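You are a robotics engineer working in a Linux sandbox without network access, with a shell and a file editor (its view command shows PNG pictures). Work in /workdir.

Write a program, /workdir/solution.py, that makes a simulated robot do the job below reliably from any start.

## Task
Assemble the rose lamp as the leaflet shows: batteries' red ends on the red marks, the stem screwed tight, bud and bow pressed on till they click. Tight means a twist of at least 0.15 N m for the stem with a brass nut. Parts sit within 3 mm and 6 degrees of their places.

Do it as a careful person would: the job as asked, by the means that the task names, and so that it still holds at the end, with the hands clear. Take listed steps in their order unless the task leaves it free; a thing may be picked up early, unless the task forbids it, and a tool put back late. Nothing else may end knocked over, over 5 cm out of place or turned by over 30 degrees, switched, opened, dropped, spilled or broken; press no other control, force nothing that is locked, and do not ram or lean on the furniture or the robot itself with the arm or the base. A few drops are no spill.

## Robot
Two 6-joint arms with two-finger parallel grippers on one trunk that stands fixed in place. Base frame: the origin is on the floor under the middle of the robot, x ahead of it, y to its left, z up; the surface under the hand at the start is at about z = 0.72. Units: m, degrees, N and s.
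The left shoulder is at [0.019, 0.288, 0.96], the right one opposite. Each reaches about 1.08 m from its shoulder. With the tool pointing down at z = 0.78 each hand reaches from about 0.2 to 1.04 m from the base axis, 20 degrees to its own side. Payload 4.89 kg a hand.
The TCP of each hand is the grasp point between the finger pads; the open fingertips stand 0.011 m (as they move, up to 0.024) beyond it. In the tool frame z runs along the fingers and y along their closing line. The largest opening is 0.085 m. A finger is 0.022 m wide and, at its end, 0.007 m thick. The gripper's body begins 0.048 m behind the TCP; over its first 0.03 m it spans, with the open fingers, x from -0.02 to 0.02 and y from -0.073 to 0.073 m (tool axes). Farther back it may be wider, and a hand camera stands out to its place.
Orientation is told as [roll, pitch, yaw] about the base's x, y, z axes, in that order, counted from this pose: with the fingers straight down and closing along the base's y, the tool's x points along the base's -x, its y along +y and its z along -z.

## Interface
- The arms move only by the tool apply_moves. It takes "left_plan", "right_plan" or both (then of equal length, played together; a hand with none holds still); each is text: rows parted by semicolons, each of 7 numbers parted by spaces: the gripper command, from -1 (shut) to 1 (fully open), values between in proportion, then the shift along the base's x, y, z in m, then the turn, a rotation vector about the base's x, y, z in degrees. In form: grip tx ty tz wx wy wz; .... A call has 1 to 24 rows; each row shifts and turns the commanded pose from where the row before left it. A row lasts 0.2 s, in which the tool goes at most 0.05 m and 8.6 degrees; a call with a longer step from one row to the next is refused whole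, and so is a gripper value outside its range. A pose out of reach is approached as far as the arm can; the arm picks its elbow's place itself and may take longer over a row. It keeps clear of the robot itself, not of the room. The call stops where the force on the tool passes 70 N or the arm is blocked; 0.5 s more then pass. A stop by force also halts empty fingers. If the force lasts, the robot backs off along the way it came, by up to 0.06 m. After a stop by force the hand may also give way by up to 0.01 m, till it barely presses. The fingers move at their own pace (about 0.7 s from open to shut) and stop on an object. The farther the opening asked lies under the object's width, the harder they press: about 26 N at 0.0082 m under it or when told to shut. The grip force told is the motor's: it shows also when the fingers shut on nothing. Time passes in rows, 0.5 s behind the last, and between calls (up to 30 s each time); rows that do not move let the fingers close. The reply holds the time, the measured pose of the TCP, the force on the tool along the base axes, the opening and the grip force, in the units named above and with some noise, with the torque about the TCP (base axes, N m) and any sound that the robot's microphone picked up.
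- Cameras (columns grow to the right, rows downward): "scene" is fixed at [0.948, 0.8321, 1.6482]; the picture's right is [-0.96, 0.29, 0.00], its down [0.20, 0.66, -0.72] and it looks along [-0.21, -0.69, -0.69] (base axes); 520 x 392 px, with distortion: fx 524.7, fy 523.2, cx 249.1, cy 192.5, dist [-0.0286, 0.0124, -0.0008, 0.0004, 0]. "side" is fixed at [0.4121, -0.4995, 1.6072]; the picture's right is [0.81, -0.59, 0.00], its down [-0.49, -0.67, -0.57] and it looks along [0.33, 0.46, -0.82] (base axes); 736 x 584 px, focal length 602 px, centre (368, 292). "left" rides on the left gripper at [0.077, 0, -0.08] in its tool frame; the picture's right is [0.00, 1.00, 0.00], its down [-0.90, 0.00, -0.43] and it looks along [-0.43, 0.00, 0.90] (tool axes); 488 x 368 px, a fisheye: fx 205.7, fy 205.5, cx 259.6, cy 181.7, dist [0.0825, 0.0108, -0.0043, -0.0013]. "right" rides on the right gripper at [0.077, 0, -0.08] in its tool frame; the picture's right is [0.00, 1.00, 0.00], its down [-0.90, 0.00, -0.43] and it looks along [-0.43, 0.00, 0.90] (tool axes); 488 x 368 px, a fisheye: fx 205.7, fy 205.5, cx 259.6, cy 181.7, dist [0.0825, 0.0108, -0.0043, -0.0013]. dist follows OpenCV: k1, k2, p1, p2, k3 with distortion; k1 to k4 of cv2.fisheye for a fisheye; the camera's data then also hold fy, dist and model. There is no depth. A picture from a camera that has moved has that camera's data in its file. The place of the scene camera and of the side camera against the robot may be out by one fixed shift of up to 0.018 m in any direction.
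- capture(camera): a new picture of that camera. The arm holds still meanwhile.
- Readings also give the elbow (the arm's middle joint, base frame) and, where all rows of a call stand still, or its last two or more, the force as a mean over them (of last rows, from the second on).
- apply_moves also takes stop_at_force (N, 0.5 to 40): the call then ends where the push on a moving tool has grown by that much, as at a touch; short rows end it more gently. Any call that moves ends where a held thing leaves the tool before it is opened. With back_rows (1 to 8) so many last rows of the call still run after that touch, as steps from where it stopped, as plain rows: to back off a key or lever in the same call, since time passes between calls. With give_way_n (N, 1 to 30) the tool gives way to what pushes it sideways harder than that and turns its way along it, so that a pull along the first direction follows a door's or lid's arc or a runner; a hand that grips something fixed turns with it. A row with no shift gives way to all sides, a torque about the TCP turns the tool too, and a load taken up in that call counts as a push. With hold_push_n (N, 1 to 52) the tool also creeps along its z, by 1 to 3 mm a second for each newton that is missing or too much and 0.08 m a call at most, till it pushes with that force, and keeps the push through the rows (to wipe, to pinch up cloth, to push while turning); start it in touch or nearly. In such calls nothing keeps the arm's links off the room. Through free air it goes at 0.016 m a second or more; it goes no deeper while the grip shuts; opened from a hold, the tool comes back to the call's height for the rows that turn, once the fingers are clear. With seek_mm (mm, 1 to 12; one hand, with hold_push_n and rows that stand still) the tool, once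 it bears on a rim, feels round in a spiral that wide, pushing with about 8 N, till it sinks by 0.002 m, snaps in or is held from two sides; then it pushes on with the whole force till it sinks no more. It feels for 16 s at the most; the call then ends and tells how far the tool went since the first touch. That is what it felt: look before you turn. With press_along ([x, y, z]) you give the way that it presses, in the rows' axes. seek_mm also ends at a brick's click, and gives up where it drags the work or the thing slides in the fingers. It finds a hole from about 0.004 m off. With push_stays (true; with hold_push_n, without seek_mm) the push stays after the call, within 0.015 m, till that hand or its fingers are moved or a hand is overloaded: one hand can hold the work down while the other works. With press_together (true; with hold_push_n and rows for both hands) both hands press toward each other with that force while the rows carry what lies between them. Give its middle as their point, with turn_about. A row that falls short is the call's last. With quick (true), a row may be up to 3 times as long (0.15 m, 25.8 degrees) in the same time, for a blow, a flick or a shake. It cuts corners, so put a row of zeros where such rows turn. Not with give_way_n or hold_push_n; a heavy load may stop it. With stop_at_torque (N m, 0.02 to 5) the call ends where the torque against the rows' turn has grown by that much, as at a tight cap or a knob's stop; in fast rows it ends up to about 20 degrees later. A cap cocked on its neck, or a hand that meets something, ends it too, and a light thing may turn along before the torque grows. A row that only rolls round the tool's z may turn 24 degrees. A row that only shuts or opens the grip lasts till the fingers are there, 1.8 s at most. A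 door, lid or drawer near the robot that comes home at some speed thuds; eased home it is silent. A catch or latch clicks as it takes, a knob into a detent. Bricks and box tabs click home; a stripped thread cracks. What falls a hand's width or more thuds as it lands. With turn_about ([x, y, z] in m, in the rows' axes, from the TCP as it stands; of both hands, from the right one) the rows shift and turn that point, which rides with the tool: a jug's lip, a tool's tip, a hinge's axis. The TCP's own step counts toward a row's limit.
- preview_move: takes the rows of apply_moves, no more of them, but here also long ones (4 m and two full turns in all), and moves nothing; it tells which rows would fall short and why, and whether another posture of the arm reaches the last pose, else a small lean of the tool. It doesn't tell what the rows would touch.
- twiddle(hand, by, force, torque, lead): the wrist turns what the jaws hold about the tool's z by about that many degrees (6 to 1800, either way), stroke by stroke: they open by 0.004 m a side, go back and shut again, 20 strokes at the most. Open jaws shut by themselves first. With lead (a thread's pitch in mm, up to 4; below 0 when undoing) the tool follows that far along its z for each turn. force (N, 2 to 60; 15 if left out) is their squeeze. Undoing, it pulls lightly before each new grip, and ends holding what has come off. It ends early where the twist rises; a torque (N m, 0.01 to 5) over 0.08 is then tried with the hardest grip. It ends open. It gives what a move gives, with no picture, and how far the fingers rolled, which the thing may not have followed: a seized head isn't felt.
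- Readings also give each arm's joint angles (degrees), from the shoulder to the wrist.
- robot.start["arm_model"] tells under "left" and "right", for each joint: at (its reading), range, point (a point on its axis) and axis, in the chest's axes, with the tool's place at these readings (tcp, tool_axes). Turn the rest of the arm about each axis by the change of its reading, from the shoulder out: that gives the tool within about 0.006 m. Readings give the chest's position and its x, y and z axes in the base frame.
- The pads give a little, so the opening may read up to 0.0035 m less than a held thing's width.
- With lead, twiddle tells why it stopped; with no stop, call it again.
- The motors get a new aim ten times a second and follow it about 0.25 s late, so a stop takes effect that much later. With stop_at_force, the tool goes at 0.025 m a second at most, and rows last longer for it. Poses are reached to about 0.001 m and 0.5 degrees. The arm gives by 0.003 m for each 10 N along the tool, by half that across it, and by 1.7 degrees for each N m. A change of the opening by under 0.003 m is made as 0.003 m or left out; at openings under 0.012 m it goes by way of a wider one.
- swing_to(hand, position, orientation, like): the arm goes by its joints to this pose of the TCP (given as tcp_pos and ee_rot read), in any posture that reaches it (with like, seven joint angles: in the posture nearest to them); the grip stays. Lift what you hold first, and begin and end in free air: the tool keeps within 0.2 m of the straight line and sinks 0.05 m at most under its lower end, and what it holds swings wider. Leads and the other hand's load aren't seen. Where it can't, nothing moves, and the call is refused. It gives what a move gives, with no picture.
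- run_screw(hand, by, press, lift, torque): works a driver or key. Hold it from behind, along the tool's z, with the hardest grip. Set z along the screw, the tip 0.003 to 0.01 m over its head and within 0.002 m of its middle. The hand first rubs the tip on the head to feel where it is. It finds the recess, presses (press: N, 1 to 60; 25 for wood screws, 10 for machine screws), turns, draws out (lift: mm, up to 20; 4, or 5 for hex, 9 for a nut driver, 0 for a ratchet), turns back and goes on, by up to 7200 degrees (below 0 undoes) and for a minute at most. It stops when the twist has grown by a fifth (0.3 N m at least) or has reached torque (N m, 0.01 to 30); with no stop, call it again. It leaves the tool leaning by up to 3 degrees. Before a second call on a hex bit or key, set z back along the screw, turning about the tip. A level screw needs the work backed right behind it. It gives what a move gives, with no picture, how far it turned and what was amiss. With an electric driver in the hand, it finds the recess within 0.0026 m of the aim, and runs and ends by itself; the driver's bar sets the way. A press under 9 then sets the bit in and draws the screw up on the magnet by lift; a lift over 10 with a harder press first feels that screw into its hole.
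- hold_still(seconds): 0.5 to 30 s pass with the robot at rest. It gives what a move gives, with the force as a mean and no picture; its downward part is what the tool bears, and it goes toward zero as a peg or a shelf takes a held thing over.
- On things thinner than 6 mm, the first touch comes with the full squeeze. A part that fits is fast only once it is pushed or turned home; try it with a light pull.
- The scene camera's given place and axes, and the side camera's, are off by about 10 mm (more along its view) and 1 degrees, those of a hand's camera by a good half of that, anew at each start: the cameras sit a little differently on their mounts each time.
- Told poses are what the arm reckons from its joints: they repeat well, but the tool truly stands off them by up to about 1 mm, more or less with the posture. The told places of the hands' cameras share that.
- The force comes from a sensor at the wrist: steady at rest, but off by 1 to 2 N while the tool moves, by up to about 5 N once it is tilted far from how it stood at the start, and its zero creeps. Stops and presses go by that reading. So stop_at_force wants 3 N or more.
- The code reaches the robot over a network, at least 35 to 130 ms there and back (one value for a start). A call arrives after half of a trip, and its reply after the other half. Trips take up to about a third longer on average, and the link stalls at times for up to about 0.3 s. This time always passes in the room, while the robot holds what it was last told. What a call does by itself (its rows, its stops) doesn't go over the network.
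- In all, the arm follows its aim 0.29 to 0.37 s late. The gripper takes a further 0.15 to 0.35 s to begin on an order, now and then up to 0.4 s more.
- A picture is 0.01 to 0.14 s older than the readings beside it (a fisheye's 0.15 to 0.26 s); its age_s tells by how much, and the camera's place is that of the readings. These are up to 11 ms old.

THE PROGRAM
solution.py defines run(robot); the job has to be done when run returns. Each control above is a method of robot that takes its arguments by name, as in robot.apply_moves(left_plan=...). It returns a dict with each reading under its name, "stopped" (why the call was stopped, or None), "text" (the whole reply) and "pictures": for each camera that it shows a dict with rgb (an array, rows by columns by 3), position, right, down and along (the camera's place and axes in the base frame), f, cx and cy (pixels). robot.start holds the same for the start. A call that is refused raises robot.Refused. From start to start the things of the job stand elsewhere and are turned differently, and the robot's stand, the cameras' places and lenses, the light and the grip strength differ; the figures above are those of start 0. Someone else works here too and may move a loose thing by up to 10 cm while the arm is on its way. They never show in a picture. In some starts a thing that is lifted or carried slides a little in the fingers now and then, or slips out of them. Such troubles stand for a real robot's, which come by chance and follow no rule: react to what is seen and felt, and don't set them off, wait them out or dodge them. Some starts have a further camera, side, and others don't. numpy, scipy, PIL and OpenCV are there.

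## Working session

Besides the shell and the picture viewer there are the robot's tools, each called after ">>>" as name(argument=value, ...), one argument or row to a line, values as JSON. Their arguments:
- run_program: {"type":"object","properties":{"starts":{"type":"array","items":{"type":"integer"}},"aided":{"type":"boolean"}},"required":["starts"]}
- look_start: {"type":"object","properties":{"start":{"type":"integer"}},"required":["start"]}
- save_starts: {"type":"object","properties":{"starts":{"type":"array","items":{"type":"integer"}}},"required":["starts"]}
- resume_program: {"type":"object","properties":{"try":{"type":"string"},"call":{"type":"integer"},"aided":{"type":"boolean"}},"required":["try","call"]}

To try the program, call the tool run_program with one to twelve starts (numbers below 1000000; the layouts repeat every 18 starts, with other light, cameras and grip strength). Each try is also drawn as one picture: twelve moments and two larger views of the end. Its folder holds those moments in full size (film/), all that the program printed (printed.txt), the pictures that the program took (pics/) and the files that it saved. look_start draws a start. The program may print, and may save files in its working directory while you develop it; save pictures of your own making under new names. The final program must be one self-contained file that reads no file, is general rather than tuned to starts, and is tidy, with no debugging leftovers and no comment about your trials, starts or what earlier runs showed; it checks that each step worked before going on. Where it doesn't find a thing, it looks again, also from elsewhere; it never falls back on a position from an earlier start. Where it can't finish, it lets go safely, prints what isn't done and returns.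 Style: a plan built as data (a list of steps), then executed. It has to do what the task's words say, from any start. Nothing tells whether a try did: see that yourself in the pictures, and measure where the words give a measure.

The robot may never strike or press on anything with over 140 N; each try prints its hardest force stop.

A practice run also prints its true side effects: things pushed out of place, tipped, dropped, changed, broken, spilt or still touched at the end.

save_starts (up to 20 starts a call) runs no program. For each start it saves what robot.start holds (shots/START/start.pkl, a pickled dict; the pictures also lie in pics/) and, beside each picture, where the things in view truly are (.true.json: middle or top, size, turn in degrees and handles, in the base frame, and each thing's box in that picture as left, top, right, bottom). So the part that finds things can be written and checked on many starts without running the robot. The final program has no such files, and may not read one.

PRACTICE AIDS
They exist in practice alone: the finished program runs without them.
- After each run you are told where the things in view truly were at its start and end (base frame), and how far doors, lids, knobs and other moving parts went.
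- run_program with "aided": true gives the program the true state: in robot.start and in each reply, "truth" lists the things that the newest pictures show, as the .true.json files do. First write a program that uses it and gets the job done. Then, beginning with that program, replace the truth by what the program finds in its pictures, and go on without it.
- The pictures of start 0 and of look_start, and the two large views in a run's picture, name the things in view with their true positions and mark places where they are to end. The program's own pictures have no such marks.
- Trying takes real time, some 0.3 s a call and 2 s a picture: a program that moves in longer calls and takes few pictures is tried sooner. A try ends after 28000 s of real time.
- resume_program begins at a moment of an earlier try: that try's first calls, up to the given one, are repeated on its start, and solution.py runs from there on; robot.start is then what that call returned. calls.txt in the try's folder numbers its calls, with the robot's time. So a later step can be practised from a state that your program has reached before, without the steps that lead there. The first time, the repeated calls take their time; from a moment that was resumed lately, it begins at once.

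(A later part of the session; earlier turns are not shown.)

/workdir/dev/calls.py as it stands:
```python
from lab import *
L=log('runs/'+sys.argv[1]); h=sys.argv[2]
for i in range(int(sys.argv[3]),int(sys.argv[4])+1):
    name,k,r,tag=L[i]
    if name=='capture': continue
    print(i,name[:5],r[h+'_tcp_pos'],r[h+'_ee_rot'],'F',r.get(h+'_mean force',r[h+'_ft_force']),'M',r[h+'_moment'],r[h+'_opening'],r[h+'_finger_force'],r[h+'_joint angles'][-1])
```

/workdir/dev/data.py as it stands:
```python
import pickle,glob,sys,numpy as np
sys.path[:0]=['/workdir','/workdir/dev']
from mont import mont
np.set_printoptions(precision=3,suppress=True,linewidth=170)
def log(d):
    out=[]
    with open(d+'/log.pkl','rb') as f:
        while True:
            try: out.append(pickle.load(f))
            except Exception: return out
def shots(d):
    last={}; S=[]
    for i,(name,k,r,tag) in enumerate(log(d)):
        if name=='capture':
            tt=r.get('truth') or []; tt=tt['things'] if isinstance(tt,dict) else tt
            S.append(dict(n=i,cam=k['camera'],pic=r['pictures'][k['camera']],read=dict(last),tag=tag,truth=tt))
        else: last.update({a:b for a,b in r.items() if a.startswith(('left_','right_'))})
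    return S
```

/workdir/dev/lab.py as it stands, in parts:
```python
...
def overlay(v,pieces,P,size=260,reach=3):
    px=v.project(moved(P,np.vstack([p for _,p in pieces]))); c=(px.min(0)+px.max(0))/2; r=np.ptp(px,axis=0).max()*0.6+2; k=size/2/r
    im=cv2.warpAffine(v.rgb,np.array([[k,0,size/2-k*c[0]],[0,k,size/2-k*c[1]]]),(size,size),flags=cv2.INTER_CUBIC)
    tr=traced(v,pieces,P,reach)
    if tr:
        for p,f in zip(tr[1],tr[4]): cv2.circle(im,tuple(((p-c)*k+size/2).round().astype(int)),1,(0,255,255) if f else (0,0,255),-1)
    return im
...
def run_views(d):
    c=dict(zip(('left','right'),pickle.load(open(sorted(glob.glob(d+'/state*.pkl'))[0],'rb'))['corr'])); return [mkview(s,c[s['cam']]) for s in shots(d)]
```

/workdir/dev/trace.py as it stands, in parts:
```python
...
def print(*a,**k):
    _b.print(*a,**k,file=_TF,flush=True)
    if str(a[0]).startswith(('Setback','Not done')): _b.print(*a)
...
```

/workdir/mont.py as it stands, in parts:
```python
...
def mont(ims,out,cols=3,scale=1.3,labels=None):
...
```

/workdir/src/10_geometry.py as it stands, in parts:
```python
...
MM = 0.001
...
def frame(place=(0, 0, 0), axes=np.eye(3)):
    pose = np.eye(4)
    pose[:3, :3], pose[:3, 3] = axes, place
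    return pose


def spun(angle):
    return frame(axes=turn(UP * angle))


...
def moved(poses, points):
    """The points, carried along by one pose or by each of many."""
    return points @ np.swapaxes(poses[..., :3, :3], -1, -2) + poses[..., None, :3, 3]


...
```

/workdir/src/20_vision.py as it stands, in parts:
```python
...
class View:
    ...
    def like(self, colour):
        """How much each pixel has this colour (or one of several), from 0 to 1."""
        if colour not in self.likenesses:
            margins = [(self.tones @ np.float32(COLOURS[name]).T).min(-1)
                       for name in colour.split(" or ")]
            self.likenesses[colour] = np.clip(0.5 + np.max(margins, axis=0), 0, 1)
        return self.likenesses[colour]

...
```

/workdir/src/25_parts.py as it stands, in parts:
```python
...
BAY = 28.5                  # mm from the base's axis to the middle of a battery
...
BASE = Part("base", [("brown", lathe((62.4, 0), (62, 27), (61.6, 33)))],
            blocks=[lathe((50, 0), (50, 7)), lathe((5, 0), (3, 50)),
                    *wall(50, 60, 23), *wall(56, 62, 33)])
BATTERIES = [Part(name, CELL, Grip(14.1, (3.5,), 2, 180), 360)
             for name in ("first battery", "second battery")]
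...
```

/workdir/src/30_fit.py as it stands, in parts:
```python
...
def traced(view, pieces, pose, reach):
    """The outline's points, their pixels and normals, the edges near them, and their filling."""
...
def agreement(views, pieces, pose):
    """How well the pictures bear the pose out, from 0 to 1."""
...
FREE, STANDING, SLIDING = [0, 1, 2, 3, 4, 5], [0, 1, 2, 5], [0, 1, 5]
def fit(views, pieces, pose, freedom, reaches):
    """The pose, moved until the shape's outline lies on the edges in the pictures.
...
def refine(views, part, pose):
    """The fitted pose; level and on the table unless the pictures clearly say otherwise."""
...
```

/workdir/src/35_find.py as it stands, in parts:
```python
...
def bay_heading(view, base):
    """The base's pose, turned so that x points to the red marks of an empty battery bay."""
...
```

>>> run_program(
  starts=[0,1,2,5,6,11],
  aided=true,
)

```text
start 0: the program ran to its end; ended at 1475 s after 919 calls; force stops 0; side effects: none; picture: runs/036_start0/film.png
truly, at the start (base frame, m): round lamp base middle [0.739, -0.134, 0.745], turned -94.0 degrees; white battery with a red end middle [0.591, -0.124, 0.731], turned 165.0 degrees; white battery with a red end middle [0.592, -0.008, 0.727], turned -127.0 degrees; moss green cover middle [0.79, -0.287, 0.729], turned -92.0 degrees; sleeve with two leaves middle [0.69, 0.044, 0.747], turned -87.0 degrees; pale green calyx middle [0.661, -0.297, 0.728], turned -4.0 degrees; wide red petal cup middle [0.897, 0.222, 0.737], turned 121.0 degrees; narrow pink petal cup middle [0.765, 0.06, 0.749], turned -144.0 degrees; clear dome middle [0.664, -0.4, 0.813], turned -89.0 degrees; stem with a brass nut middle [0.847, -0.149, 0.728], turned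 -46.0 degrees; cream light bud middle [0.631, -0.274, 0.729], turned 118.0 degrees; purple rosette bow middle [0.78, -0.391, 0.732], turned -119.0 degrees; gold grooved post middle [0.735, 0.255, 0.812], turned -180.0 degrees; yellow posy middle [0.68, 0.255, 0.754], turned -90.0 degrees; white name card middle [0.62, 0.295, 0.745], turned -90.0 degrees; gold grooved post middle [0.735, 0.335, 0.812], turned -180.0 degrees
truly, at the end (base frame, m): round lamp base middle [0.722, -0.108, 0.745], turned -95.0 degrees; white battery with a red end middle [0.75, -0.11, 0.735], turned 85.0 degrees; white battery with a red end middle [0.694, -0.106, 0.735], turned -95.0 degrees; moss green cover middle [0.763, -0.225, 0.729], turned -86.0 degrees; sleeve with two leaves middle [0.69, 0.044, 0.747], turned -87.0 degrees; pale green calyx middle [0.661, -0.297, 0.728], turned -4.0 degrees; wide red petal cup middle [0.897, 0.222, 0.737], turned 121.0 degrees; narrow pink petal cup middle [0.765, 0.06, 0.749], turned -144.0 degrees; clear dome middle [0.664, -0.4, 0.813], turned -89.0 degrees; stem with a brass nut middle [0.847, -0.149, 0.728], turned -46.0 degrees; cream light bud middle [0.631, -0.274, 0.729], turned 118.0 degrees; purple rosette bow middle [0.78, -0.391, 0.732], turned -119.0 degrees; pink flower crown middle [0.62, 0.5, 0.751], turned -90.0 degrees; white name card middle [0.62, 0.295, 0.745], turned -90.0 degrees; yellow posy middle [0.68, 0.335, 0.754], turned -90.0 degrees; folded teal t-shirt middle [0.7, -0.622, 0.751], turned -89.0 degrees
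Setback at 'lay in the first battery': the fingers did not close well on the first battery.
Setback at 'lay in the second battery': the second battery does not find its way in.
Setback at 'put the cover in': the lamp is not in sight.
Setback at 'put the cover in': the lamp is not in sight.
Setback at 'put the cover in': the lamp is not in sight.
Setback at 'put the cover in': the lamp is not in sight.
Setback at 'put the cover in': the lamp is not in sight.
Setback at 'put the cover in': the lamp is not in sight.
Not done: put the cover in; screw the stem on; tighten the stem; slide the leaf sleeve on; slide the calyx on; slide the red cup on; slide the pink cup on; press the bud on; put the dome on; press the bow on.

start 1: the program ran to its end; ended at 836 s after 517 calls; force stops 0; side effects: rl stem is still touched; picture: runs/036_start1/film.png
truly, at the start (base frame, m): round lamp base middle [0.78, -0.03, 0.745], turned -87.0 degrees; white battery with a red end middle [0.893, -0.006, 0.727], turned 34.0 degrees; white battery with a red end middle [0.667, -0.176, 0.727], turned -86.0 degrees; moss green cover middle [0.848, -0.21, 0.729], turned -92.0 degrees; sleeve with two leaves middle [0.66, 0.089, 0.737], turned -160.0 degrees; pale green calyx middle [0.825, 0.113, 0.738], turned 31.0 degrees; wide red petal cup middle [1.005, 0.325, 0.737], turned -145.0 degrees; narrow pink petal cup middle [0.792, 0.223, 0.749], turned -5.0 degrees; clear dome middle [0.714, -0.289, 0.813], turned -94.0 degrees; stem with a brass nut middle [0.657, 0.26, 0.729], turned 177.0 degrees; cream light bud middle [0.731, 0.172, 0.739], turned -94.0 degrees; purple rosette bow middle [0.747, -0.149, 0.732], turned -65.0 degrees; yellow posy middle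 [0.73, 0.355, 0.754], turned -90.0 degrees; gold grooved post middle [0.785, 0.355, 0.812], turned -180.0 degrees; white name card middle [0.67, 0.395, 0.745], turned -90.0 degrees; yellow posy middle [0.73, 0.435, 0.754], turned -90.0 degrees
truly, at the end (base frame, m): round lamp base middle [0.82, -0.021, 0.745], turned -93.0 degrees; white battery with a red end middle [0.792, -0.02, 0.735], turned -93.0 degrees; white battery with a red end middle [0.848, -0.023, 0.735], turned 86.0 degrees; moss green cover middle [0.82, -0.021, 0.752], turned -81.0 degrees; sleeve with two leaves middle [0.662, 0.09, 0.737], turned -161.0 degrees; pale green calyx middle [0.825, 0.113, 0.738], turned 31.0 degrees; wide red petal cup middle [1.005, 0.325, 0.737], turned -145.0 degrees; narrow pink petal cup middle [0.792, 0.223, 0.749], turned -5.0 degrees; clear dome middle [0.714, -0.289, 0.813], turned -94.0 degrees; stem with a brass nut middle [0.433, 0.5, 0.987], turned 118.0 degrees; cream light bud middle [0.731, 0.172, 0.739], turned -94.0 degrees; purple rosette bow middle [0.747, -0.149, 0.732], turned -65.0 degrees; pink flower crown middle [0.67, 0.6, 0.751], turned -90.0 degrees; white name card middle [0.67, 0.395, 0.745], turned -90.0 degrees; yellow posy middle [0.73, 0.435, 0.754], turned -90.0 degrees; folded teal t-shirt middle [0.75, -0.522, 0.751], turned -89.0 degrees
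Setback at 'screw the stem on': the left arm was stopped: stopped in row 11 (left hand): the arm was blocked; the commanded pose is now the measured one.
Setback at 'screw the stem on': the lamp is not in sight.
Setback at 'screw the stem on': the lamp is not in sight.
Setback at 'screw the stem on': the lamp is not in sight.
Setback at 'screw the stem on': the lamp is not in sight.
Setback at 'screw the stem on': the lamp is not in sight.
Not done: screw the stem on; tighten the stem; slide the leaf sleeve on; slide the calyx on; slide the red cup on; slide the pink cup on; press the bud on; put the dome on; press the bow on.

start 2: the program ran to its end; ended at 1031 s after 609 calls; force stops 0; side effects: none; picture: runs/036_start2/film.png
truly, at the start (base frame, m): round lamp base middle [0.818, -0.086, 0.745], turned -92.0 degrees; white battery with a red end middle [0.751, -0.229, 0.727], turned 37.0 degrees; white battery with a red end middle [0.628, 0.011, 0.727], turned -11.0 degrees; moss green cover middle [0.861, -0.225, 0.729], turned 90.0 degrees; sleeve with two leaves middle [0.797, 0.04, 0.747], turned 160.0 degrees; pale green calyx middle [0.628, -0.048, 0.728], turned 7.0 degrees; wide red petal cup middle [0.739, 0.145, 0.747], turned -42.0 degrees; narrow pink petal cup middle [0.896, 0.141, 0.739], turned -63.0 degrees; clear dome middle [0.709, -0.353, 0.813], turned 159.0 degrees; stem with a brass nut middle [0.84, 0.244, 0.729], turned -100.0 degrees; cream light bud middle [0.669, 0.09, 0.729], turned -161.0 degrees; purple rosette bow middle [0.902, -0.354, 0.732], turned -80.0 degrees; gold grooved post middle [0.785, 0.305, 0.812], turned -180.0 degrees; yellow posy middle [0.73, 0.305, 0.754], turned -90.0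 degrees; white name card middle [0.67, 0.345, 0.745], turned -90.0 degrees; gold grooved post middle [0.785, 0.385, 0.812], turned -180.0 degrees
truly, at the end (base frame, m): round lamp base middle [0.883, -0.207, 0.745], turned -124.0 degrees; white battery with a red end middle [0.86, -0.192, 0.735], turned -124.0 degrees; white battery with a red end middle [0.907, -0.223, 0.735], turned 56.0 degrees; moss green cover middle [0.884, -0.207, 0.752], turned 70.0 degrees; sleeve with two leaves middle [0.797, 0.04, 0.747], turned 160.0 degrees; pale green calyx middle [0.628, -0.048, 0.728], turned 7.0 degrees; wide red petal cup middle [0.739, 0.145, 0.747], turned -42.0 degrees; narrow pink petal cup middle [0.896, 0.141, 0.739], turned -63.0 degrees; clear dome middle [0.709, -0.353, 0.813], turned 159.0 degrees; stem with a brass nut middle [0.883, -0.207, 0.809], turned 55.0 degrees; cream light bud middle [0.669, 0.09, 0.729], turned -161.0 degrees; purple rosette bow middle [0.902, -0.354, 0.732], turned -80.0 degrees; rose lamp leaflet middle [1.04, -0.008, 0.853], turned -88.0 degrees; pink flower crown middle [0.67, 0.55, 0.751], turned -90.0 degrees; white name card middle [0.67, 0.345, 0.745], turned -90.0 degrees; yellow posy middle [0.73, 0.385, 0.754], turned -90.0 degrees
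Setback at 'lay in the first battery': the first battery has moved.
Setback at 'lay in the first battery': the first battery does not find its way in.
Setback at 'screw the stem on': the stem has slid in the fingers.
Setback at 'screw the stem on': the right arm has no free way.
Setback at 'screw the stem on': the right arm has no free way.
Setback at 'screw the stem on': the right arm has no free way.
Setback at 'screw the stem on': the right arm has no free way.
Setback at 'screw the stem on': the right arm has no free way.
Not done: screw the stem on; tighten the stem; slide the leaf sleeve on; slide the calyx on; slide the red cup on; slide the pink cup on; press the bud on; put the dome on; press the bow on.

start 5: the program ran to its end; ended at 334 s after 193 calls; force stops 0; side effects: none; picture: runs/036_start5/film.png
truly, at the start (base frame, m): round lamp base middle [0.764, -0.031, 0.745], turned -85.0 degrees; white battery with a red end middle [0.689, -0.047, 0.727], turned -105.0 degrees; white battery with a red end middle [0.843, 0.084, 0.727], turned 85.0 degrees; moss green cover middle [0.754, -0.284, 0.729], turned -20.0 degrees; sleeve with two leaves middle [0.593, 0.077, 0.737], turned -109.0 degrees; pale green calyx middle [0.65, 0.077, 0.729], turned 101.0 degrees; wide red petal cup middle [0.936, 0.322, 0.737], turned 166.0 degrees; narrow pink petal cup middle [0.606, 0.274, 0.739], turned -9.0 degrees; clear dome middle [0.61, -0.29, 0.813], turned -93.0 degrees; stem with a brass nut middle [0.755, 0.12, 0.738], turned 177.0 degrees; cream light bud middle [0.832, 0.211, 0.729], turned -29.0 degrees; purple rosette bow middle [0.632, -0.182, 0.732], turned -20.0 degrees; gold grooved post middle [0.735, 0.355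, 0.812], turned -180.0 degrees; yellow posy middle [0.68, 0.355, 0.754], turned -90.0 degrees; gold grooved post middle [0.735, 0.435, 0.812], turned -180.0 degrees; white name card middle [0.62, 0.395, 0.745], turned -90.0 degrees
truly, at the end (base frame, m): round lamp base middle [0.764, -0.031, 0.745], turned -84.0 degrees; white battery with a red end middle [0.69, -0.047, 0.727], turned -105.0 degrees; white battery with a red end middle [0.792, -0.027, 0.735], turned 96.0 degrees; moss green cover middle [0.754, -0.284, 0.729], turned -20.0 degrees; sleeve with two leaves middle [0.593, 0.077, 0.737], turned -109.0 degrees; pale green calyx middle [0.65, 0.077, 0.729], turned 101.0 degrees; wide red petal cup middle [0.936, 0.322, 0.737], turned 166.0 degrees; narrow pink petal cup middle [0.606, 0.274, 0.739], turned -9.0 degrees; clear dome middle [0.61, -0.29, 0.813], turned -93.0 degrees; stem with a brass nut middle [0.755, 0.12, 0.738], turned 177.0 degrees; cream light bud middle [0.832, 0.211, 0.729], turned -29.0 degrees; purple rosette bow middle [0.632, -0.182, 0.732], turned -20.0 degrees; pink flower crown middle [0.62, 0.6, 0.751], turned -90.0 degrees; white name card middle [0.62, 0.395, 0.745], turned -90.0 degrees; yellow posy middle [0.68, 0.435, 0.754], turned -90.0 degrees; folded teal t-shirt middle [0.7, -0.522, 0.751], turned -89.0 degrees
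Setback at 'lay in the second battery': no hand can get at the second battery.
Setback at 'lay in the second battery': no hand can get at the second battery.
Setback at 'lay in the second battery': no hand can get at the second battery.
Setback at 'lay in the second battery': no hand can get at the second battery.
Setback at 'lay in the second battery': no hand can get at the second battery.
Setback at 'lay in the second battery': no hand can get at the second battery.
Not done: lay in the second battery; put the cover in; screw the stem on; tighten the stem; slide the leaf sleeve on; slide the calyx on; slide the red cup on; slide the pink cup on; press the bud on; put the dome on; press the bow on.

start 6: the program ran to its end; ended at 221 s after 135 calls; force stops 0; side effects: none; picture: runs/036_start6/film.png
truly, at the start (base frame, m): round lamp base middle [0.751, -0.001, 0.745], turned -69.0 degrees; white battery with a red end middle [0.69, -0.046, 0.727], turned 99.0 degrees; white battery with a red end middle [0.62, 0.168, 0.727], turned 151.0 degrees; moss green cover middle [0.799, -0.176, 0.729], turned -89.0 degrees; sleeve with two leaves middle [0.582, 0.043, 0.737], turned -93.0 degrees; pale green calyx middle [0.738, 0.144, 0.738], turned 126.0 degrees; wide red petal cup middle [0.885, 0.312, 0.737], turned 136.0 degrees; narrow pink petal cup middle [0.801, 0.322, 0.739], turned 170.0 degrees; clear dome middle [0.653, -0.293, 0.813], turned 120.0 degrees; stem with a brass nut middle [0.6, 0.213, 0.728], turned 169.0 degrees; cream light bud middle [0.825, 0.118, 0.729], turned 43.0 degrees; purple rosette bow middle [0.689, -0.15, 0.732], turned -63.0 degrees; gold grooved post middle [0.735, 0.355, 0.812], turned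 -180.0 degrees; yellow posy middle [0.68, 0.355, 0.754], turned -90.0 degrees; white name card middle [0.62, 0.395, 0.745], turned -90.0 degrees; gold grooved post middle [0.735, 0.435, 0.812], turned -180.0 degrees
truly, at the end (base frame, m): round lamp base middle [0.751, -0.001, 0.745], turned -69.0 degrees; white battery with a red end middle [0.69, -0.046, 0.727], turned 99.0 degrees; white battery with a red end middle [0.62, 0.168, 0.727], turned 151.0 degrees; moss green cover middle [0.799, -0.176, 0.729], turned -89.0 degrees; sleeve with two leaves middle [0.582, 0.043, 0.737], turned -93.0 degrees; pale green calyx middle [0.738, 0.144, 0.738], turned 126.0 degrees; wide red petal cup middle [0.885, 0.312, 0.737], turned 136.0 degrees; narrow pink petal cup middle [0.801, 0.322, 0.739], turned 170.0 degrees; clear dome middle [0.653, -0.293, 0.813], turned 120.0 degrees; stem with a brass nut middle [0.6, 0.213, 0.728], turned 169.0 degrees; cream light bud middle [0.825, 0.118, 0.729], turned 43.0 degrees; purple rosette bow middle [0.689, -0.15, 0.732], turned -63.0 degrees; pink flower crown middle [0.62, 0.6, 0.751], turned -90.0 degrees; white name card middle [0.62, 0.395, 0.745], turned -90.0 degrees; yellow posy middle [0.68, 0.435, 0.754], turned -90.0 degrees; folded teal t-shirt middle [0.7, -0.522, 0.751], turned -89.0 degrees
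Setback at 'lay in the first battery': no hand can get at the first battery.
Setback at 'lay in the first battery': no hand can get at the first battery.
Setback at 'lay in the first battery': no hand can get at the first battery.
Setback at 'lay in the first battery': no hand can get at the first battery.
Setback at 'lay in the first battery': no hand can get at the first battery.
Setback at 'lay in the first battery': no hand can get at the first battery.
Not done: lay in the first battery; lay in the second battery; put the cover in; screw the stem on; tighten the stem; slide the leaf sleeve on; slide the calyx on; slide the red cup on; slide the pink cup on; press the bud on; put the dome on; press the bow on.

start 11: the program ran to its end; ended at 1170 s after 674 calls; force stops 0; side effects: rl stem is still touched; picture: runs/036_start11/film.png
truly, at the start (base frame, m): round lamp base middle [0.881, -0.101, 0.745], turned -91.0 degrees; white battery with a red end middle [0.681, -0.002, 0.727], turned -76.0 degrees; white battery with a red end middle [0.78, -0.03, 0.727], turned -134.0 degrees; moss green cover middle [0.895, -0.25, 0.729], turned -90.0 degrees; sleeve with two leaves middle [0.791, 0.096, 0.747], turned 118.0 degrees; pale green calyx middle [0.691, 0.169, 0.728], turned 154.0 degrees; wide red petal cup middle [0.875, 0.153, 0.747], turned 149.0 degrees; narrow pink petal cup middle [0.709, 0.078, 0.739], turned 132.0 degrees; clear dome middle [0.756, -0.317, 0.813], turned 168.0 degrees; stem with a brass nut middle [0.89, 0.278, 0.728], turned 177.0 degrees; cream light bud middle [0.763, 0.22, 0.739], turned -88.0 degrees; purple rosette bow middle [0.774, -0.166, 0.732], turned 85.0 degrees; gold grooved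 post middle [0.835, 0.305, 0.812], turned -180.0 degrees; gold grooved post middle [0.835, 0.385, 0.812], turned -180.0 degrees; yellow posy middle [0.78, 0.305, 0.754], turned -90.0 degrees; yellow posy middle [0.78, 0.385, 0.754], turned -90.0 degrees
truly, at the end (base frame, m): round lamp base middle [0.92, -0.083, 0.745], turned -89.0 degrees; white battery with a red end middle [0.892, -0.084, 0.735], turned -89.0 degrees; white battery with a red end middle [0.948, -0.083, 0.735], turned 91.0 degrees; moss green cover middle [0.921, -0.082, 0.752], turned 114.0 degrees; sleeve with two leaves middle [0.791, 0.096, 0.747], turned 118.0 degrees; pale green calyx middle [0.691, 0.169, 0.728], turned 154.0 degrees; wide red petal cup middle [0.875, 0.153, 0.747], turned 149.0 degrees; narrow pink petal cup middle [0.709, 0.078, 0.739], turned 132.0 degrees; clear dome middle [0.756, -0.317, 0.813], turned 168.0 degrees; stem with a brass nut middle [0.428, -0.498, 0.992], turned 150.0 degrees; cream light bud middle [0.763, 0.22, 0.739], turned -88.0 degrees; purple rosette bow middle [0.774, -0.166, 0.732], turned 85.0 degrees; pink flower crown middle [0.72, 0.55, 0.751], turned -90.0 degrees; white name card middle [0.72, 0.345, 0.745], turned -90.0 degrees; yellow posy middle [0.78, 0.385, 0.754], turned -90.0 degrees
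Setback at 'lay in the second battery': the second battery has moved.
Setback at 'lay in the second battery': the second battery is not home.
Setback at 'put the cover in': the lamp is not in sight.
Setback at 'screw the stem on': the right arm was stopped: stopped in row 12 (right hand): the arm was blocked (forearm on something outside); the commanded pose is now the measured one.
Setback at 'screw the stem on': the lamp is not in sight.
Setback at 'screw the stem on': the lamp is not in sight.
Setback at 'screw the stem on': the lamp is not in sight.
Setback at 'screw the stem on': the lamp is not in sight.
Setback at 'screw the stem on': the lamp is not in sight.
Not done: screw the stem on; tighten the stem; slide the leaf sleeve on; slide the calyx on; slide the red cup on; slide the pink cup on; press the bud on; put the dome on; press the bow on.
```

```bash
cd /workdir && W=170 ./tl 036_start0 "find the parts" "cover in" | awk '!/feel True/ || c++<8' | head -60; echo ------; W=200 ./tl 036_start1 "cover in" | head -24
```

```text
Done: find the parts.
 64 sight base [ 0.7392 -0.1338 0.745 ] tilt 0 | err [0.2 0.2 0. ] 0 cam [ 0. -0. 0.19] a 0.69
 73 locate first battery [ 0.5912 -0.1236 0.7313] tilt 11 | err [0.2 0.4 0.3] 10 yaw 164.7/165.0
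 73 grasp left relay lean 0 tilt 1 open 0.030 roll -20 cost 0.00
 83 feel True [-0.7 -0.1 2.1] [-0.7 0. 0.1]
Setback at 'lay in the first battery': the fingers did not close well on the first battery.
 106 sight base [ 0.722 -0.1086 0.745 ] tilt 0 | err [0. 0.4 0. ] 0 cam [ 0. -0. 0.19] a 0.65
 115 locate first battery [ 0.5918 -0.1203 0.7313] tilt 12 | err [-0.2 -0.3 0.3] 43 yaw 164.4/164.0
 115 grasp right relay lean 0 tilt 2 open 0.030 roll -147 cost 0.20
 128 took 0.014 seen-hold [-0.7 0.3 -0. ]
 133 feel True [ 0.2 -0.2 6.1] [ 0.1 -0.4 0.4]
 135 put [ 0.696 -0.228 0.822] tilt 10
 144 locate first battery [ 0.6901 -0.2221 0.7267] tilt 0 | err [ 0.1 -0.1 -0.3] 45 yaw 134.1/134.0
 144 grasp left direct tilt 0 open 0.030 roll 9 cost 0.00
 158 took 0.014 seen-hold [-1.1 0.1 -0. ]
 161 sight base [ 0.7223 -0.1084 0.745 ] tilt 0 | err [0.3 0.6 0. ] 0 cam [-0.01 0.01 0.2 ] a 0.62 drift [-0.5 0.1 0. ] 
 168 feel True [-0. -0.3 4.6] [-1.1 0.5 0.7]
 173 sight base [ 0.7226 -0.1088 0.745 ] tilt 0 | err [-0.4 0.2 0. ] 0 cam [-0. 0.01 0.2 ] a 0.66
 182 feel True [0.2 0.2 4.9] [-0.5 0.3 1.3]
 183 secure True excess -0.1
 186 sight base [ 0.7223 -0.1081 0.745 ] tilt 0 | err [-0.7 0.9 0. ] 0 cam [ 0. -0.01 0.2 ] a 0.66
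Done: lay in the first battery.
 192 sight base [ 0.7223 -0.1085 0.745 ] tilt 0 | err [-0.7 0.5 0. ] 0 cam [0. 0. 0.19] a 0.66
 201 locate second battery [ 0.5922 -0.008 0.7267] tilt 0 | err [ 0.2 -0. -0.3] 0 yaw -127.2/-127.0
 201 grasp right direct tilt 0 open 0.030 roll -27 cost 0.01
 213 took 0.014 seen-hold [-0.9 0. -0. ]
 216 sight base [ 0.7224 -0.1086 0.745 ] tilt 0 | err [-0.6 0.4 0. ] 0 cam [-0. -0. 0.19] a 0.66 drift [ 0.6 -0.3 -0. ] 
 222 feel True [ 0.2 -0.8 18.6] [ 0.8 -0.4 0.6]
 227 feel True [ 0.3 -0.1 18.6] [ 0.9 -0.5 1. ]
 232 feel True [ 0.5 -0.3 18.8] [0.9 0.1 0.4]
 237 feel True [ 0.2 -0.5 18.6] [0.5 0. 0.9]
Setback at 'lay in the second battery': the second battery does not find its way in.
 409 put [ 0.699 -0.225 0.817] tilt 0
 412 sight base [ 0.7224 -0.1084 0.745 ] tilt 0 | err [-0.6 0.6 0. ] 0 cam [ 0. -0. 0.19] a 0.67
 421 locate second battery [ 0.6989 -0.225 0.7267] tilt 0 | err [-0.1 -0. -0.3] 0 yaw 90.5/90.0
 421 grasp left direct tilt 0 open 0.030 roll 53 cost 0.03
 435 took 0.014 seen-hold [-1.6 -0.4 -0. ]
 438 sight base [ 0.7227 -0.1087 0.745 ] tilt 0 | err [-0.3 0.3 0. ] 0 cam [-0. 0.01 0.2 ] a 0.66 drift [0.4 0.3 0. ] 
 451 sight base [ 0.7216 -0.1079 0.745 ] tilt 0 | err [-0.4 0.1 0. ] 0 cam [ 0. -0.01 0.2 ] a 0.64
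 461 secure True excess 0.1
 464 sight base [ 0.722 -0.1083 0.745 ] tilt 0 | err [ 0. -0.3 0. ] 0 cam [-0. 0.01 0.2 ] a 0.64
Done: lay in the second battery.
 475 locate cover [ 0.7901 -0.2869 0.729 ] tilt 0 | err [0.1 0.1 0. ] 0
 475 grasp right direct tilt 0 open 0.044 roll 0 cost 0.00
 487 took 0.028 seen-hold [-0.4 0.6 0. ]
Setback at 'put the cover in': the lamp is not in sight.
------
Done: put the cover in.
 224 locate stem [0.6573 0.2604 0.729 ] tilt 99 | err [ 0.3 0.4 -0. ] 98
 224 grasp left relay lean 0 tilt 49 open 0.023 roll 91 cost 0.08
 236 took 0.0067 seen-hold [-0.3 1.3 -0.3]
 241 feel True [-0.1 -0.1 5.1] [ 3.1 -0.9 -0.1]
 243 put [0.649 0.215 0.834] tilt 50
 252 locate stem [0.6584 0.1971 0.7625] tilt 0 | err [0.4 0.1 0.5] 0
 252 grasp left direct tilt 0 open 0.023 roll 3 cost 0.00
 263 took 0.0067 seen-hold [ 0.1 0.3 -0. ]
 266 sight cover [ 0.7802 -0.0301 0.7521] tilt 0 | err [0.2 0.9 0.1] 0 cam [0. 0. 0.18] a 0.81 drift [-0.5 0.1 0. ] 
 271 feel True [-0.5 0.8 11. ] [0.5 0. 1.3]
 >> 272 508.9 ['the left forearm leant on something, up to 100 N', 'hardest press of base, trunk or arm so far: 34 N', 'stopped in row 11 (left hand): the arm was blocked; the commanded pose is now t
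Setback at 'screw the stem on': the left arm was stopped: stopped in row 11 (left hand): the arm was blocked; the commanded pose is now the measured one.
 >> 273 514.5 ['the left forearm leant on something, up to 23 N', 'hardest press of base, trunk or arm so far: 34 N']
 >> 274 516.1 ['hardest press of base, trunk or arm so far: 34 N']
 >> 275 521.7 ['hardest press of base, trunk or arm so far: 34 N']
 >> 276 523.3 ['hardest press of base, trunk or arm so far: 34 N']
 >> 277 524.4 ['hardest press of base, trunk or arm so far: 34 N']
 >> 279 526.6 ['hardest press of base, trunk or arm so far: 34 N']
 >> 280 527.7 ['hardest press of base, trunk or arm so far: 34 N']
 >> 282 530.9 ['hardest press of base, trunk or arm so far: 34 N']
 >> 283 532.0 ['hardest press of base, trunk or arm so far: 34 N']
 >> 285 535.1 ['hardest press of base, trunk or arm so far: 34 N']
 >> 286 536.2 ['hardest press of base, trunk or arm so far: 34 N']
```

```bash
cd /workdir && W=170 ./tl 036_start2 "find the parts" | awk '!/feel True/ {c=0} !/feel True/ || c++<3' | head -80; echo ------; W=170 ./tl 036_start11 "Done: lay in the first" | awk '!/feel True/ {c=0} !/feel True/ || c++<3'| head -64
```

```text
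Done: find the parts.
 64 sight base [ 0.8176 -0.086 0.745 ] tilt 0 | err [-0.4 -0. 0. ] 0 cam [-0.01 -0. 0.19] a 0.72
 76 locate first battery [0.6283 0.0109 0.7267] tilt 0 | err [ 0.3 -0.1 -0.3] 0 yaw -10.4/-11.0
 76 grasp right direct tilt 0 open 0.030 roll 37 cost 0.21
Setback at 'lay in the first battery': the first battery has moved.
 89 sight base [ 0.8175 -0.0857 0.745 ] tilt 0 | err [-0.5 0.3 0. ] 0 cam [-0.01 0. 0.19] a 0.79
 101 locate first battery [0.6441 0.0217 0.7267] tilt 0 | err [-12.9 -0.3 -0.3] 3 yaw 178.8/-1.0
 101 grasp right direct tilt 0 open 0.030 roll -152 cost 0.41
 116 took 0.0141 seen-hold [ 0. -0.9 0. ]
 119 sight base [ 0.8174 -0.0862 0.745 ] tilt 0 | err [-0.6 -0.2 0. ] 0 cam [ 0.01 -0. 0.19] a 0.75 drift [ 0. -0.1 -0. ] 
 125 feel True [ 0.3 0.1 17.7] [0.6 0.3 0.8]
 130 feel True [ 0.8 -0.1 17.8] [1.4 0.3 1.3]
 135 feel True [-0.2 1. 17.6] [1. 0.1 0.6]
Setback at 'lay in the first battery': the first battery does not find its way in.
 310 feel True [0.2 0.3 4.8] [0.6 0. 0.3]
 312 put [ 0.735 -0.165 0.817] tilt 0
 315 sight base [ 0.8175 -0.0862 0.745 ] tilt 0 | err [-0.5 -0.2 0. ] 0 cam [-0. -0.01 0.19] a 0.74
 333 locate first battery [ 0.7306 -0.1766 0.7267] tilt 0 | err [ 0.6 0.4 -0.3] 10 yaw -119.5/-120.0
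 333 grasp right direct tilt 0 open 0.030 roll 129 cost 0.15
 345 took 0.0141 seen-hold [-0.8 -0.1 -0. ]
 348 sight base [ 0.8178 -0.086 0.745 ] tilt 0 | err [-0.2 0. 0. ] 0 cam [0. 0.01 0.19] a 0.75 drift [-0.6 0.3 -0. ] 
 356 feel True [-0.1 -0.5 4.8] [-0.2 0.2 1.6]
 361 sight base [ 0.8176 -0.0864 0.745 ] tilt 0 | err [-0.4 -0.4 0. ] 0 cam [ 0. -0.01 0.19] a 0.76
 370 feel True [0.3 0.3 4.9] [0.6 0.4 1.5]
 371 secure True excess -0.1
 374 sight base [ 0.8176 -0.0863 0.745 ] tilt 0 | err [-0.4 -0.3 0. ] 0 cam [ 0. -0.01 0.19] a 0.76
Done: lay in the first battery.
 377 sight base [ 0.8175 -0.0864 0.745 ] tilt 0 | err [-0.5 -0.4 0. ] 0 cam [ 0. -0.01 0.19] a 0.72
 386 locate second battery [ 0.7513 -0.2298 0.7267] tilt 0 | err [ 0.3 -0.8 -0.3] 0 yaw 37.1/37.0
 386 grasp right direct tilt 10 open 0.030 roll 150 cost 0.41
 399 took 0.0141 seen-hold [-1.5 -0.3 0.3]
 402 sight base [ 0.8183 -0.0866 0.745 ] tilt 0 | err [ 0.3 -0.6 0. ] 0 cam [0.03 0.02 0.19] a 0.71 drift [ 0.9 0.2 -0.2] 
 410 feel True [-0.1 0. 4.6] [ 0.4 -1. 0.4]
 415 sight base [ 0.8175 -0.0875 0.745 ] tilt 0 | err [-0.5 -0.5 0. ] 0 cam [ 0. -0.01 0.19] a 0.76
 424 feel True [-0. 0.5 5.1] [-0.1 0. 0.7]
 425 secure True excess 0.1
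 428 sight base [ 0.8179 -0.0871 0.745 ] tilt 0 | err [-0.1 -0.1 0. ] 0 cam [0. 0.01 0.19] a 0.78
Done: lay in the second battery.
 437 locate cover [ 0.8614 -0.2257 0.729 ] tilt 0 | err [ 0.4 -0.7 0. ] 0
 437 grasp right direct tilt 0 open 0.044 roll 6 cost 0.00
 449 took 0.028 seen-hold [-0.3 0.7 0. ]
 452 sight base [ 0.8177 -0.087 0.745 ] tilt 0 | err [-0.3 -0. 0. ] 0 cam [-0.01 -0. 0.19] a 0.59 drift [ 0.1 -0.1 -0. ] 
 456 feel True [0.6 0.4 4.7] [0.7 0. 1.4]
 461 sight base [ 0.8178 -0.087 0.745 ] tilt 0 | err [-0.2 0. 0. ] 0 cam [-0.01 -0. 0.19] a 0.70
 468 feel True [ 0.4 -0. 5. ] [ 0.4 -0.9 1.3]
 469 secure True excess 0.0
Done: put the cover in.
 481 locate stem [0.8404 0.2437 0.7287] tilt 99 | err [ 0.4 -0.3 -0.3] 98
 481 grasp left relay lean 99 tilt 21 open 0.023 roll -13 cost 0.20
 493 took 0.0067 seen-hold [-1. 0.4 -0.4]
 498 feel True [-0.6 0.1 4.9] [-0.6 -0.9 -1.2]
 500 put [ 0.747 -0.018 0.825] tilt 21
 512 locate stem [ 0.729 -0.0299 0.7284] tilt 98 | err [-0. 0.1 0.4] 98
 512 grasp right relay lean 0 tilt 38 open 0.023 roll -11 cost 0.20
 524 took 0.0067 seen-hold [ 17.5 -4.5 -13.8]
 530 feel True [0.1 0.1 5.1] [0.9 1.8 1.5]
 532 put [ 0.714 -0.049 0.832] tilt 60
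 541 locate stem [ 0.7207 -0.0691 0.7625] tilt 0 | err [ 0.7 -0.1 0.5] 0
 541 grasp right direct tilt 0 open 0.023 roll 3 cost 0.00
 554 took 0.0067 seen-hold [ 0.2 -0.7 0. ]
 557 sight cover [ 0.8179 -0.0866 0.752 ] tilt 0 | err [-0.1 -0.6 0. ] 0 cam [-0.01 -0. 0.18] a 0.85 drift [11.9 -0.4 0. ] 
Setback at 'screw the stem on': the stem has slid in the fingers.
 562 feel True [-0.2 -0.5 25.3] [ 0.3 -0.2 -0.2]
 564 put [ 0.834 -0.205 0.857] tilt 1
 582 locate stem [ 0.8336 -0.2054 0.7625] tilt 0 | err [-0.4 -0.4 0.5] 0
 582 grasp right direct tilt 0 open 0.023 roll 3 cost 0.00
 595 took 0.0067 seen-hold [ 0. 0.7 -0. ]
 598 sight cover [ 0.8182 -0.0864 0.752 ] tilt 0 | err [ 0.2 -0.4 0. ] 0 cam [-0.01 -0. 0.18] a 0.80 drift [ 0. -0.2 -0. ] 
 603 feel True [ 0.2 -0.8 10.9] [ 0.8 -0.7 0.7]
 >> 604 1009.2 ['right hand out of reach, approached as far as the arm can: row 11 (row 11: joint 5 at its end (1 is at the shoulder); short by 0.001 m and 10.0 degree']
 >> 605 1010.1 ['right hand out of reach, approached as far as the arm can: row 1 (row 1: joint 5 at its end (1 is at the shoulder); short by 0.002 m and 8.0 degrees)']
 >> 606 1011.0 ['right hand out of reach, approached as far as the arm can: row 1 (row 1: joint 5 at its end (1 is at the shoulder); short by 0.001 m and 8.0 degrees)']
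 >> 607 1027.8 ['fingers rolled: 40.0', 'stopped: the grip shut on nothing']
Setback at 'screw the stem on': the right arm has no free way.
Setback at 'screw the stem on': the right arm has no free way.
Setback at 'screw the stem on': the right arm has no free way.
Setback at 'screw the stem on': the right arm has no free way.
Setback at 'screw the stem on': the right arm has no free way.
Not done: screw the stem on; tighten the stem; slide the leaf sleeve on; slide the calyx on; slide the red cup on; slide the pink cup on; press the bud on; put the dome o
------
Done: lay in the first battery.
 118 sight base [ 0.8809 -0.1022 0.745 ] tilt 0 | err [-0.1 -1.2 0. ] 0 cam [ 0. -0. 0.2] a 0.72
 127 locate second battery [ 0.6814 -0.0023 0.7267] tilt 0 | err [ 0.4 -0.3 -0.3] 0 yaw -75.8/-76.0
 127 grasp right direct tilt 0 open 0.022 roll -81 cost 2.16
Setback at 'lay in the second battery': the second battery has moved.
 137 sight base [ 0.8807 -0.1021 0.745 ] tilt 0 | err [-0.3 -1.1 0. ] 0 cam [ 0. -0. 0.2] a 0.75
 155 locate second battery [ 0.6532 -0.081 0.7267] tilt 0 | err [ 0.2 0. -0.3] 179 yaw -76.0/-76.0
 155 grasp right direct tilt 0 open 0.030 roll -86 cost 0.07
 167 took 0.014 seen-hold [-1. 0.4 0. ]
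 170 sight base [ 0.8807 -0.1021 0.745 ] tilt 0 | err [-0.3 -1.1 0. ] 0 cam [ 0. -0. 0.2] a 0.72 drift [ 0.1 -0.3 0. ] 
 177 feel True [ 0.3 -0.3 5. ] [-0.2 0. 0.1]
 182 sight base [ 0.8804 -0.1021 0.745 ] tilt 0 | err [ 0.4 -1.1 0. ] 0 cam [ 0. -0. 0.2] a 0.69
 191 feel True [ 0. -0. 5.] [0. 0.5 0.6]
 192 secure True excess -0.0
 195 sight base [ 0.8802 -0.1025 0.745 ] tilt 0 | err [ 0.2 -1.5 0. ] 0 cam [-0. 0. 0.2] a 0.74
Setback at 'lay in the second battery': the second battery is not home.
 198 sight base [ 0.8797 -0.1024 0.745 ] tilt 0 | err [-0.3 -1.4 0. ] 0 cam [-0. 0. 0.2] a 0.78
 207 feel True [0.7 0.3 5. ] [-0.2 0.2 0.9]
 208 secure True excess -0.0
 211 sight base [ 0.8799 -0.1025 0.745 ] tilt 0 | err [-0.1 -1.5 0. ] 0 cam [-0. 0. 0.2] a 0.76
Done: lay in the second battery.
 221 locate cover [ 0.8951 -0.2512 0.729 ] tilt 0 | err [ 0.1 -1.2 0. ] 0
 221 grasp right direct tilt 0 open 0.044 roll 20 cost 0.00
 233 took 0.0261 seen-hold [-0.7 0.8 -0. ]
Setback at 'put the cover in': the lamp is not in sight.
 286 feel True [ 0.5 -0. 7. ] [-0.3 0.4 1. ]
 288 put [ 0.896 -0.225 0.822] tilt 0
 298 locate cover [ 0.8952 -0.2256 0.729 ] tilt 0 | err [ 0.2 -1.6 0. ] 0
 298 grasp right direct tilt 0 open 0.044 roll 7 cost 0.00
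 310 took 0.0281 seen-hold [-0.4 1.4 -0. ]
 313 sight base [ 0.88 -0.1023 0.745 ] tilt 0 | err [ 0. -1.3 0. ] 0 cam [-0. 0. 0.2] a 0.56 drift [-0.1 -0.4 0. ] 
 316 feel True [ 0.1 -0.3 4.7] [-0.5 0.4 1.1]
 321 sight base [ 0.8802 -0.1025 0.745 ] tilt 0 | err [ 0.2 -1.5 0. ] 0 cam [-0. 0. 0.2] a 0.73
 329 feel True [0.4 0.6 4.9] [-0.4 0.2 1.1]
 330 secure True excess -0.1
Done: put the cover in.
 342 locate stem [0.8898 0.2778 0.7285] tilt 98 | err [-0.2 -0.2 0.5] 98
 342 grasp left relay lean 98 tilt 22 open 0.023 roll -51 cost 0.62
 356 took 0.0066 seen-hold [0.7 0.5 0.3]
 361 feel True [-1.1 -0.5 4.7] [0.5 1.3 1.5]
 363 put [ 0.804 -0.021 0.817] tilt 22
 375 locate stem [ 0.7899 -0.0351 0.7286] tilt 98 | err [ 0.9 -1.1 0.6] 98
 375 grasp left relay lean 0 tilt 48 open 0.023 roll 112 cost 0.32
 390 took 0.0066 seen-hold [-0.2 0.1 -0.2]
 396 feel True [0.3 0.6 5.4] [ 1.3 -1.7 1.5]
 398 put [ 0.77 -0.029 0.834] tilt 50
 410 locate stem [ 0.7875 -0.0359 0.7625] tilt 0 | err [ 0.5 -0.9 0.5] 0
 410 grasp right direct tilt 0 open 0.023 roll 1 cost 0.00
 423 took 0.0066 seen-hold [-0.8 0.2 0. ]
 426 sight cover [ 0.8804 -0.102 0.7519] tilt 0 | err [-0.6 -1. -0.1] 0 cam [-0. -0. 0.18] a 0.77 drift [ 0.2 -0.3 0. ] 
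 431 feel True [-0.1 -0.1 10.6] [-0.2 0.6 0.7]
 >> 432 812.2 ['the right forearm leant on something, up to 125 N', 'hardest press of base, trunk or arm so far: 82 N', 'stopped in row 12 (right hand): the arm was bloc
Setback at 'screw the stem on': the right arm was stopped: stopped in row 12 (right hand): the arm was blocked (forearm on something outside); the commanded pose is now t
 >> 433 817.7 ['the right forearm leant on something, up to 46 N', 'hardest press of base, trunk or arm so far: 82 N']
 >> 434 818.9 ['hardest press of base, trunk or arm so far: 82 N']
 >> 436 823.4 ['hardest press of base, trunk or arm so far: 82 N']
 >> 437 824.4 ['hardest press of base, trunk or arm so far: 82 N']
 >> 439 828.5 ['hardest press of base, trunk or arm so far: 82 N']
 >> 440 829.6 ['hardest press of base, trunk or arm so far: 82 N']
 >> 442 833.1 ['hardest press of base, trunk or arm so far: 82 N']
 >> 443 834.1 ['hardest press of base, trunk or arm so far: 82 N']
 >> 445 836.6 ['hardest press of base, trunk or arm so far: 82 N']
 >> 446 837.7 ['hardest press of base, trunk or arm so far: 82 N']
 >> 448 840.6 ['hardest press of base, trunk or arm so far: 82 N']
```

```bash
cd /workdir && export OMP_NUM_THREADS=1; cat > dev/show.py <<'E'
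from lab import *
ims=[]
for a in sys.argv[1:]:
    d,ns=a.split(':'); S=shots('runs/'+d)
    for n in ns.split(','):
        s=[s for s in S if s['n']<=int(n)][-1]; im=s['pic']['rgb'].copy(); cv2.putText(im,f"{d}:{s['n']}",(5,15),0,0.5,(255,255,0),1); ims.append(im)
mont(ims,'v/a.png',3 if len(ims)>4 or len(ims)==3 else 2,1)
E
./py dev/show.py 036_start0:216,490,502 036_start2:101,98 036_start11:195
```

```text
(no output)
```

View /workdir/v/a.png

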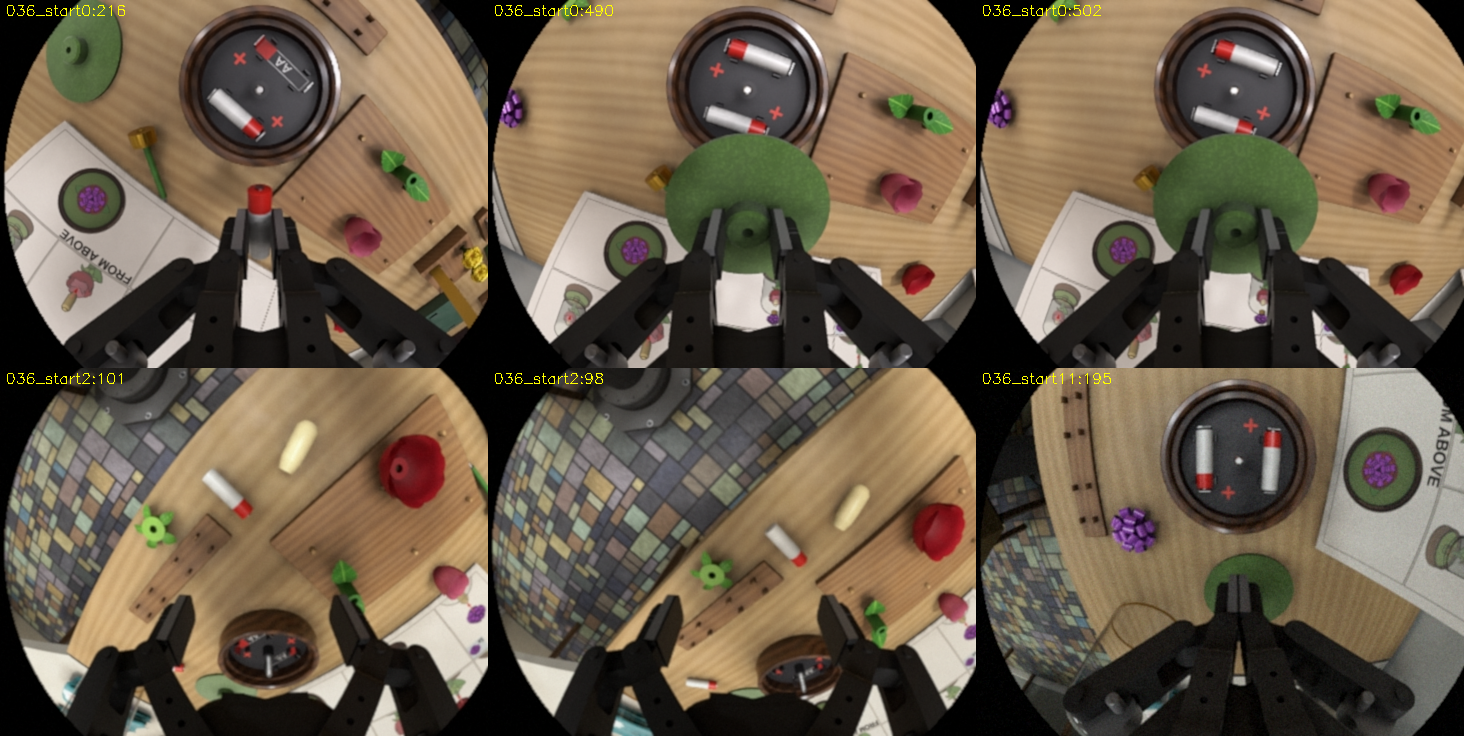

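```bash
cd /workdir && export OMP_NUM_THREADS=1; ./py dev/calls.py 036_start0 right 218 222;./py dev/calls.py 036_start0 left 444 446; ./py - <<'E'
from lab import *
ims=[]
V={v.s['n']:v for v in run_views('runs/036_start0')}
B=frame([0.7224,-0.1086,0.72])@spun(85)
for n in (192,216,412,438):
    P=bay_heading(V[n],B); print(n,moved(P,np.array([0,-BAY*MM,0])))
v=V[490]; P=fit([v],BASE.pieces,B,SLIDING,(8,5,3,3)); print(P[:3,3],agreement([v],BASE.pieces,P)); ims+=[overlay(v,BASE.pieces,P,400)]
t=traced(v,BASE.pieces,P,3); print(np.round(t[3][::5],1),t[4][::5]*1,t[5][::5].round(1))
ims.append(cv2.resize(np.dstack([v.like('brown')[0:200,160:360]*255]*3).astype(np.uint8),(400,400)))
V={v.s['n']:v for v in run_views('runs/036_start2')}
vs=[V[n] for n in sorted(V) if 89<n<=101]; print([v.s['n'] for v in vs])
b=BATTERIES[0]
for P in (frame([0.6441,0.0217,0.72])@spun(178.8),frame([0.657,0.022,0.72])@spun(-1)):
    P=refine(vs,b,P); print(P[:3,3],[round(agreement([v],b.pieces,P),2) for v in vs]); ims.append(overlay(vs[-1],b.pieces,P,400))
V={v.s['n']:v for v in run_views('runs/036_start11')}
for n in (195,211):
  for x,y in ((0.851,-89),(0.909,91)):
    P=fit([V[n]],b.pieces,frame([x,-0.1025,0.728])@spun(y),SLIDING,(4,3,3)); print(P[:3,3],agreement([V[n]],b.pieces,P))
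    if n==195: ims.append(overlay(V[n],b.pieces,P,400))
mont(ims,'v/a.png',3,1)
E
```

```text
218 apply [0.7503, -0.1106, 0.8097] [-0.1, -0.1, -94.2] F [0.6, 0.6, -0.7] M [-0.08, 0.06, 0.01] 0.014 25.5 108.1
219 apply [0.7503, -0.1106, 0.8097] [-0.1, -0.1, -94.2] F [0.7, 0.7, -0.7] M [-0.09, 0.08, 0.01] 0.014 25.7 108.1
220 apply [0.7511, -0.1122, 0.8087] [-0.5, 0.5, -93.7] F [0.2, -0.1, 0.2] M [0.01, 0.0, 0.01] 0.014 25.3 107.3
221 apply [0.7504, -0.1116, 0.7844] [-0.6, 0.0, -93.7] F [1.2, 0.1, -0.3] M [-0.01, 0.18, 0.04] 0.014 26.0 107.5
222 apply [0.7507, -0.1118, 0.7689] [-0.6, 0.0, -94.2] F [0.8, -0.4, 0.6] M [0.02, 0.1, 0.02] 0.014 25.7 108.0
444 apply [0.6939, -0.1059, 0.7859] [0.0, 0.3, 85.3] F [-0.5, 0.1, -0.5] M [0.03, -0.05, 0.02] 0.014 25.7 115.6
445 apply [0.6944, -0.1059, 0.7614] [0.0, 0.3, 85.3] F [-0.6, 0.6, -0.5] M [-0.04, -0.05, 0.01] 0.014 25.7 115.6
446 apply [0.6943, -0.1062, 0.7549] [0.5, 0.1, 85.3] F [-0.1, 0.3, 0.9] M [0.02, -0.08, 0.02] 0.014 25.4 115.6
192 [[ 0.751 -0.111  0.72 ]]
216 [[ 0.751 -0.111  0.72 ]]
412 [[ 0.751 -0.111  0.72 ]]
438 [[ 0.694 -0.107  0.72 ]]
[ 0.722 -0.11   0.72 ] 0.18957946060507017
[ 0.   0.  -2.8  0.   0.   0.   0.   0.   0.  -0.8 -0.5 -1.4 -1.7 -1.9 -2.  -1.7 -2.1 -2.2 -2.  -1.6 -1.6 -0.7 -0.1  0.4  0.   0.  -2.8  2.4 -2.7 -2.6] [0 0 0 0 0 0 0 0 0 1 1 1 1 1 1 1 1 1 1 1 1 1 1 1 0 0 0 1 0 0] [1.  1.  1.  0.  0.  0.  0.  0.  0.  0.2 1.  1.  1.  1.  0.7 0.4 0.9 1.  1.  1.  1.  1.  1.  0.9 0.7 0.7 0.8 1.  1.  0.7]
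[95, 98, 101]
[0.644 0.022 0.72 ] [np.float64(0.38), np.float64(0.58), np.float64(0.59)]
[0.657 0.021 0.72 ] [np.float64(0.53), np.float64(0.7), np.float64(0.82)]
[ 0.851 -0.103  0.728] 0.73994161238629
[ 0.909 -0.103  0.728] 0.6664085198903436
[ 0.851 -0.103  0.728] 0.7362622012319557
[ 0.908 -0.103  0.728] 0.6671753676229335
```

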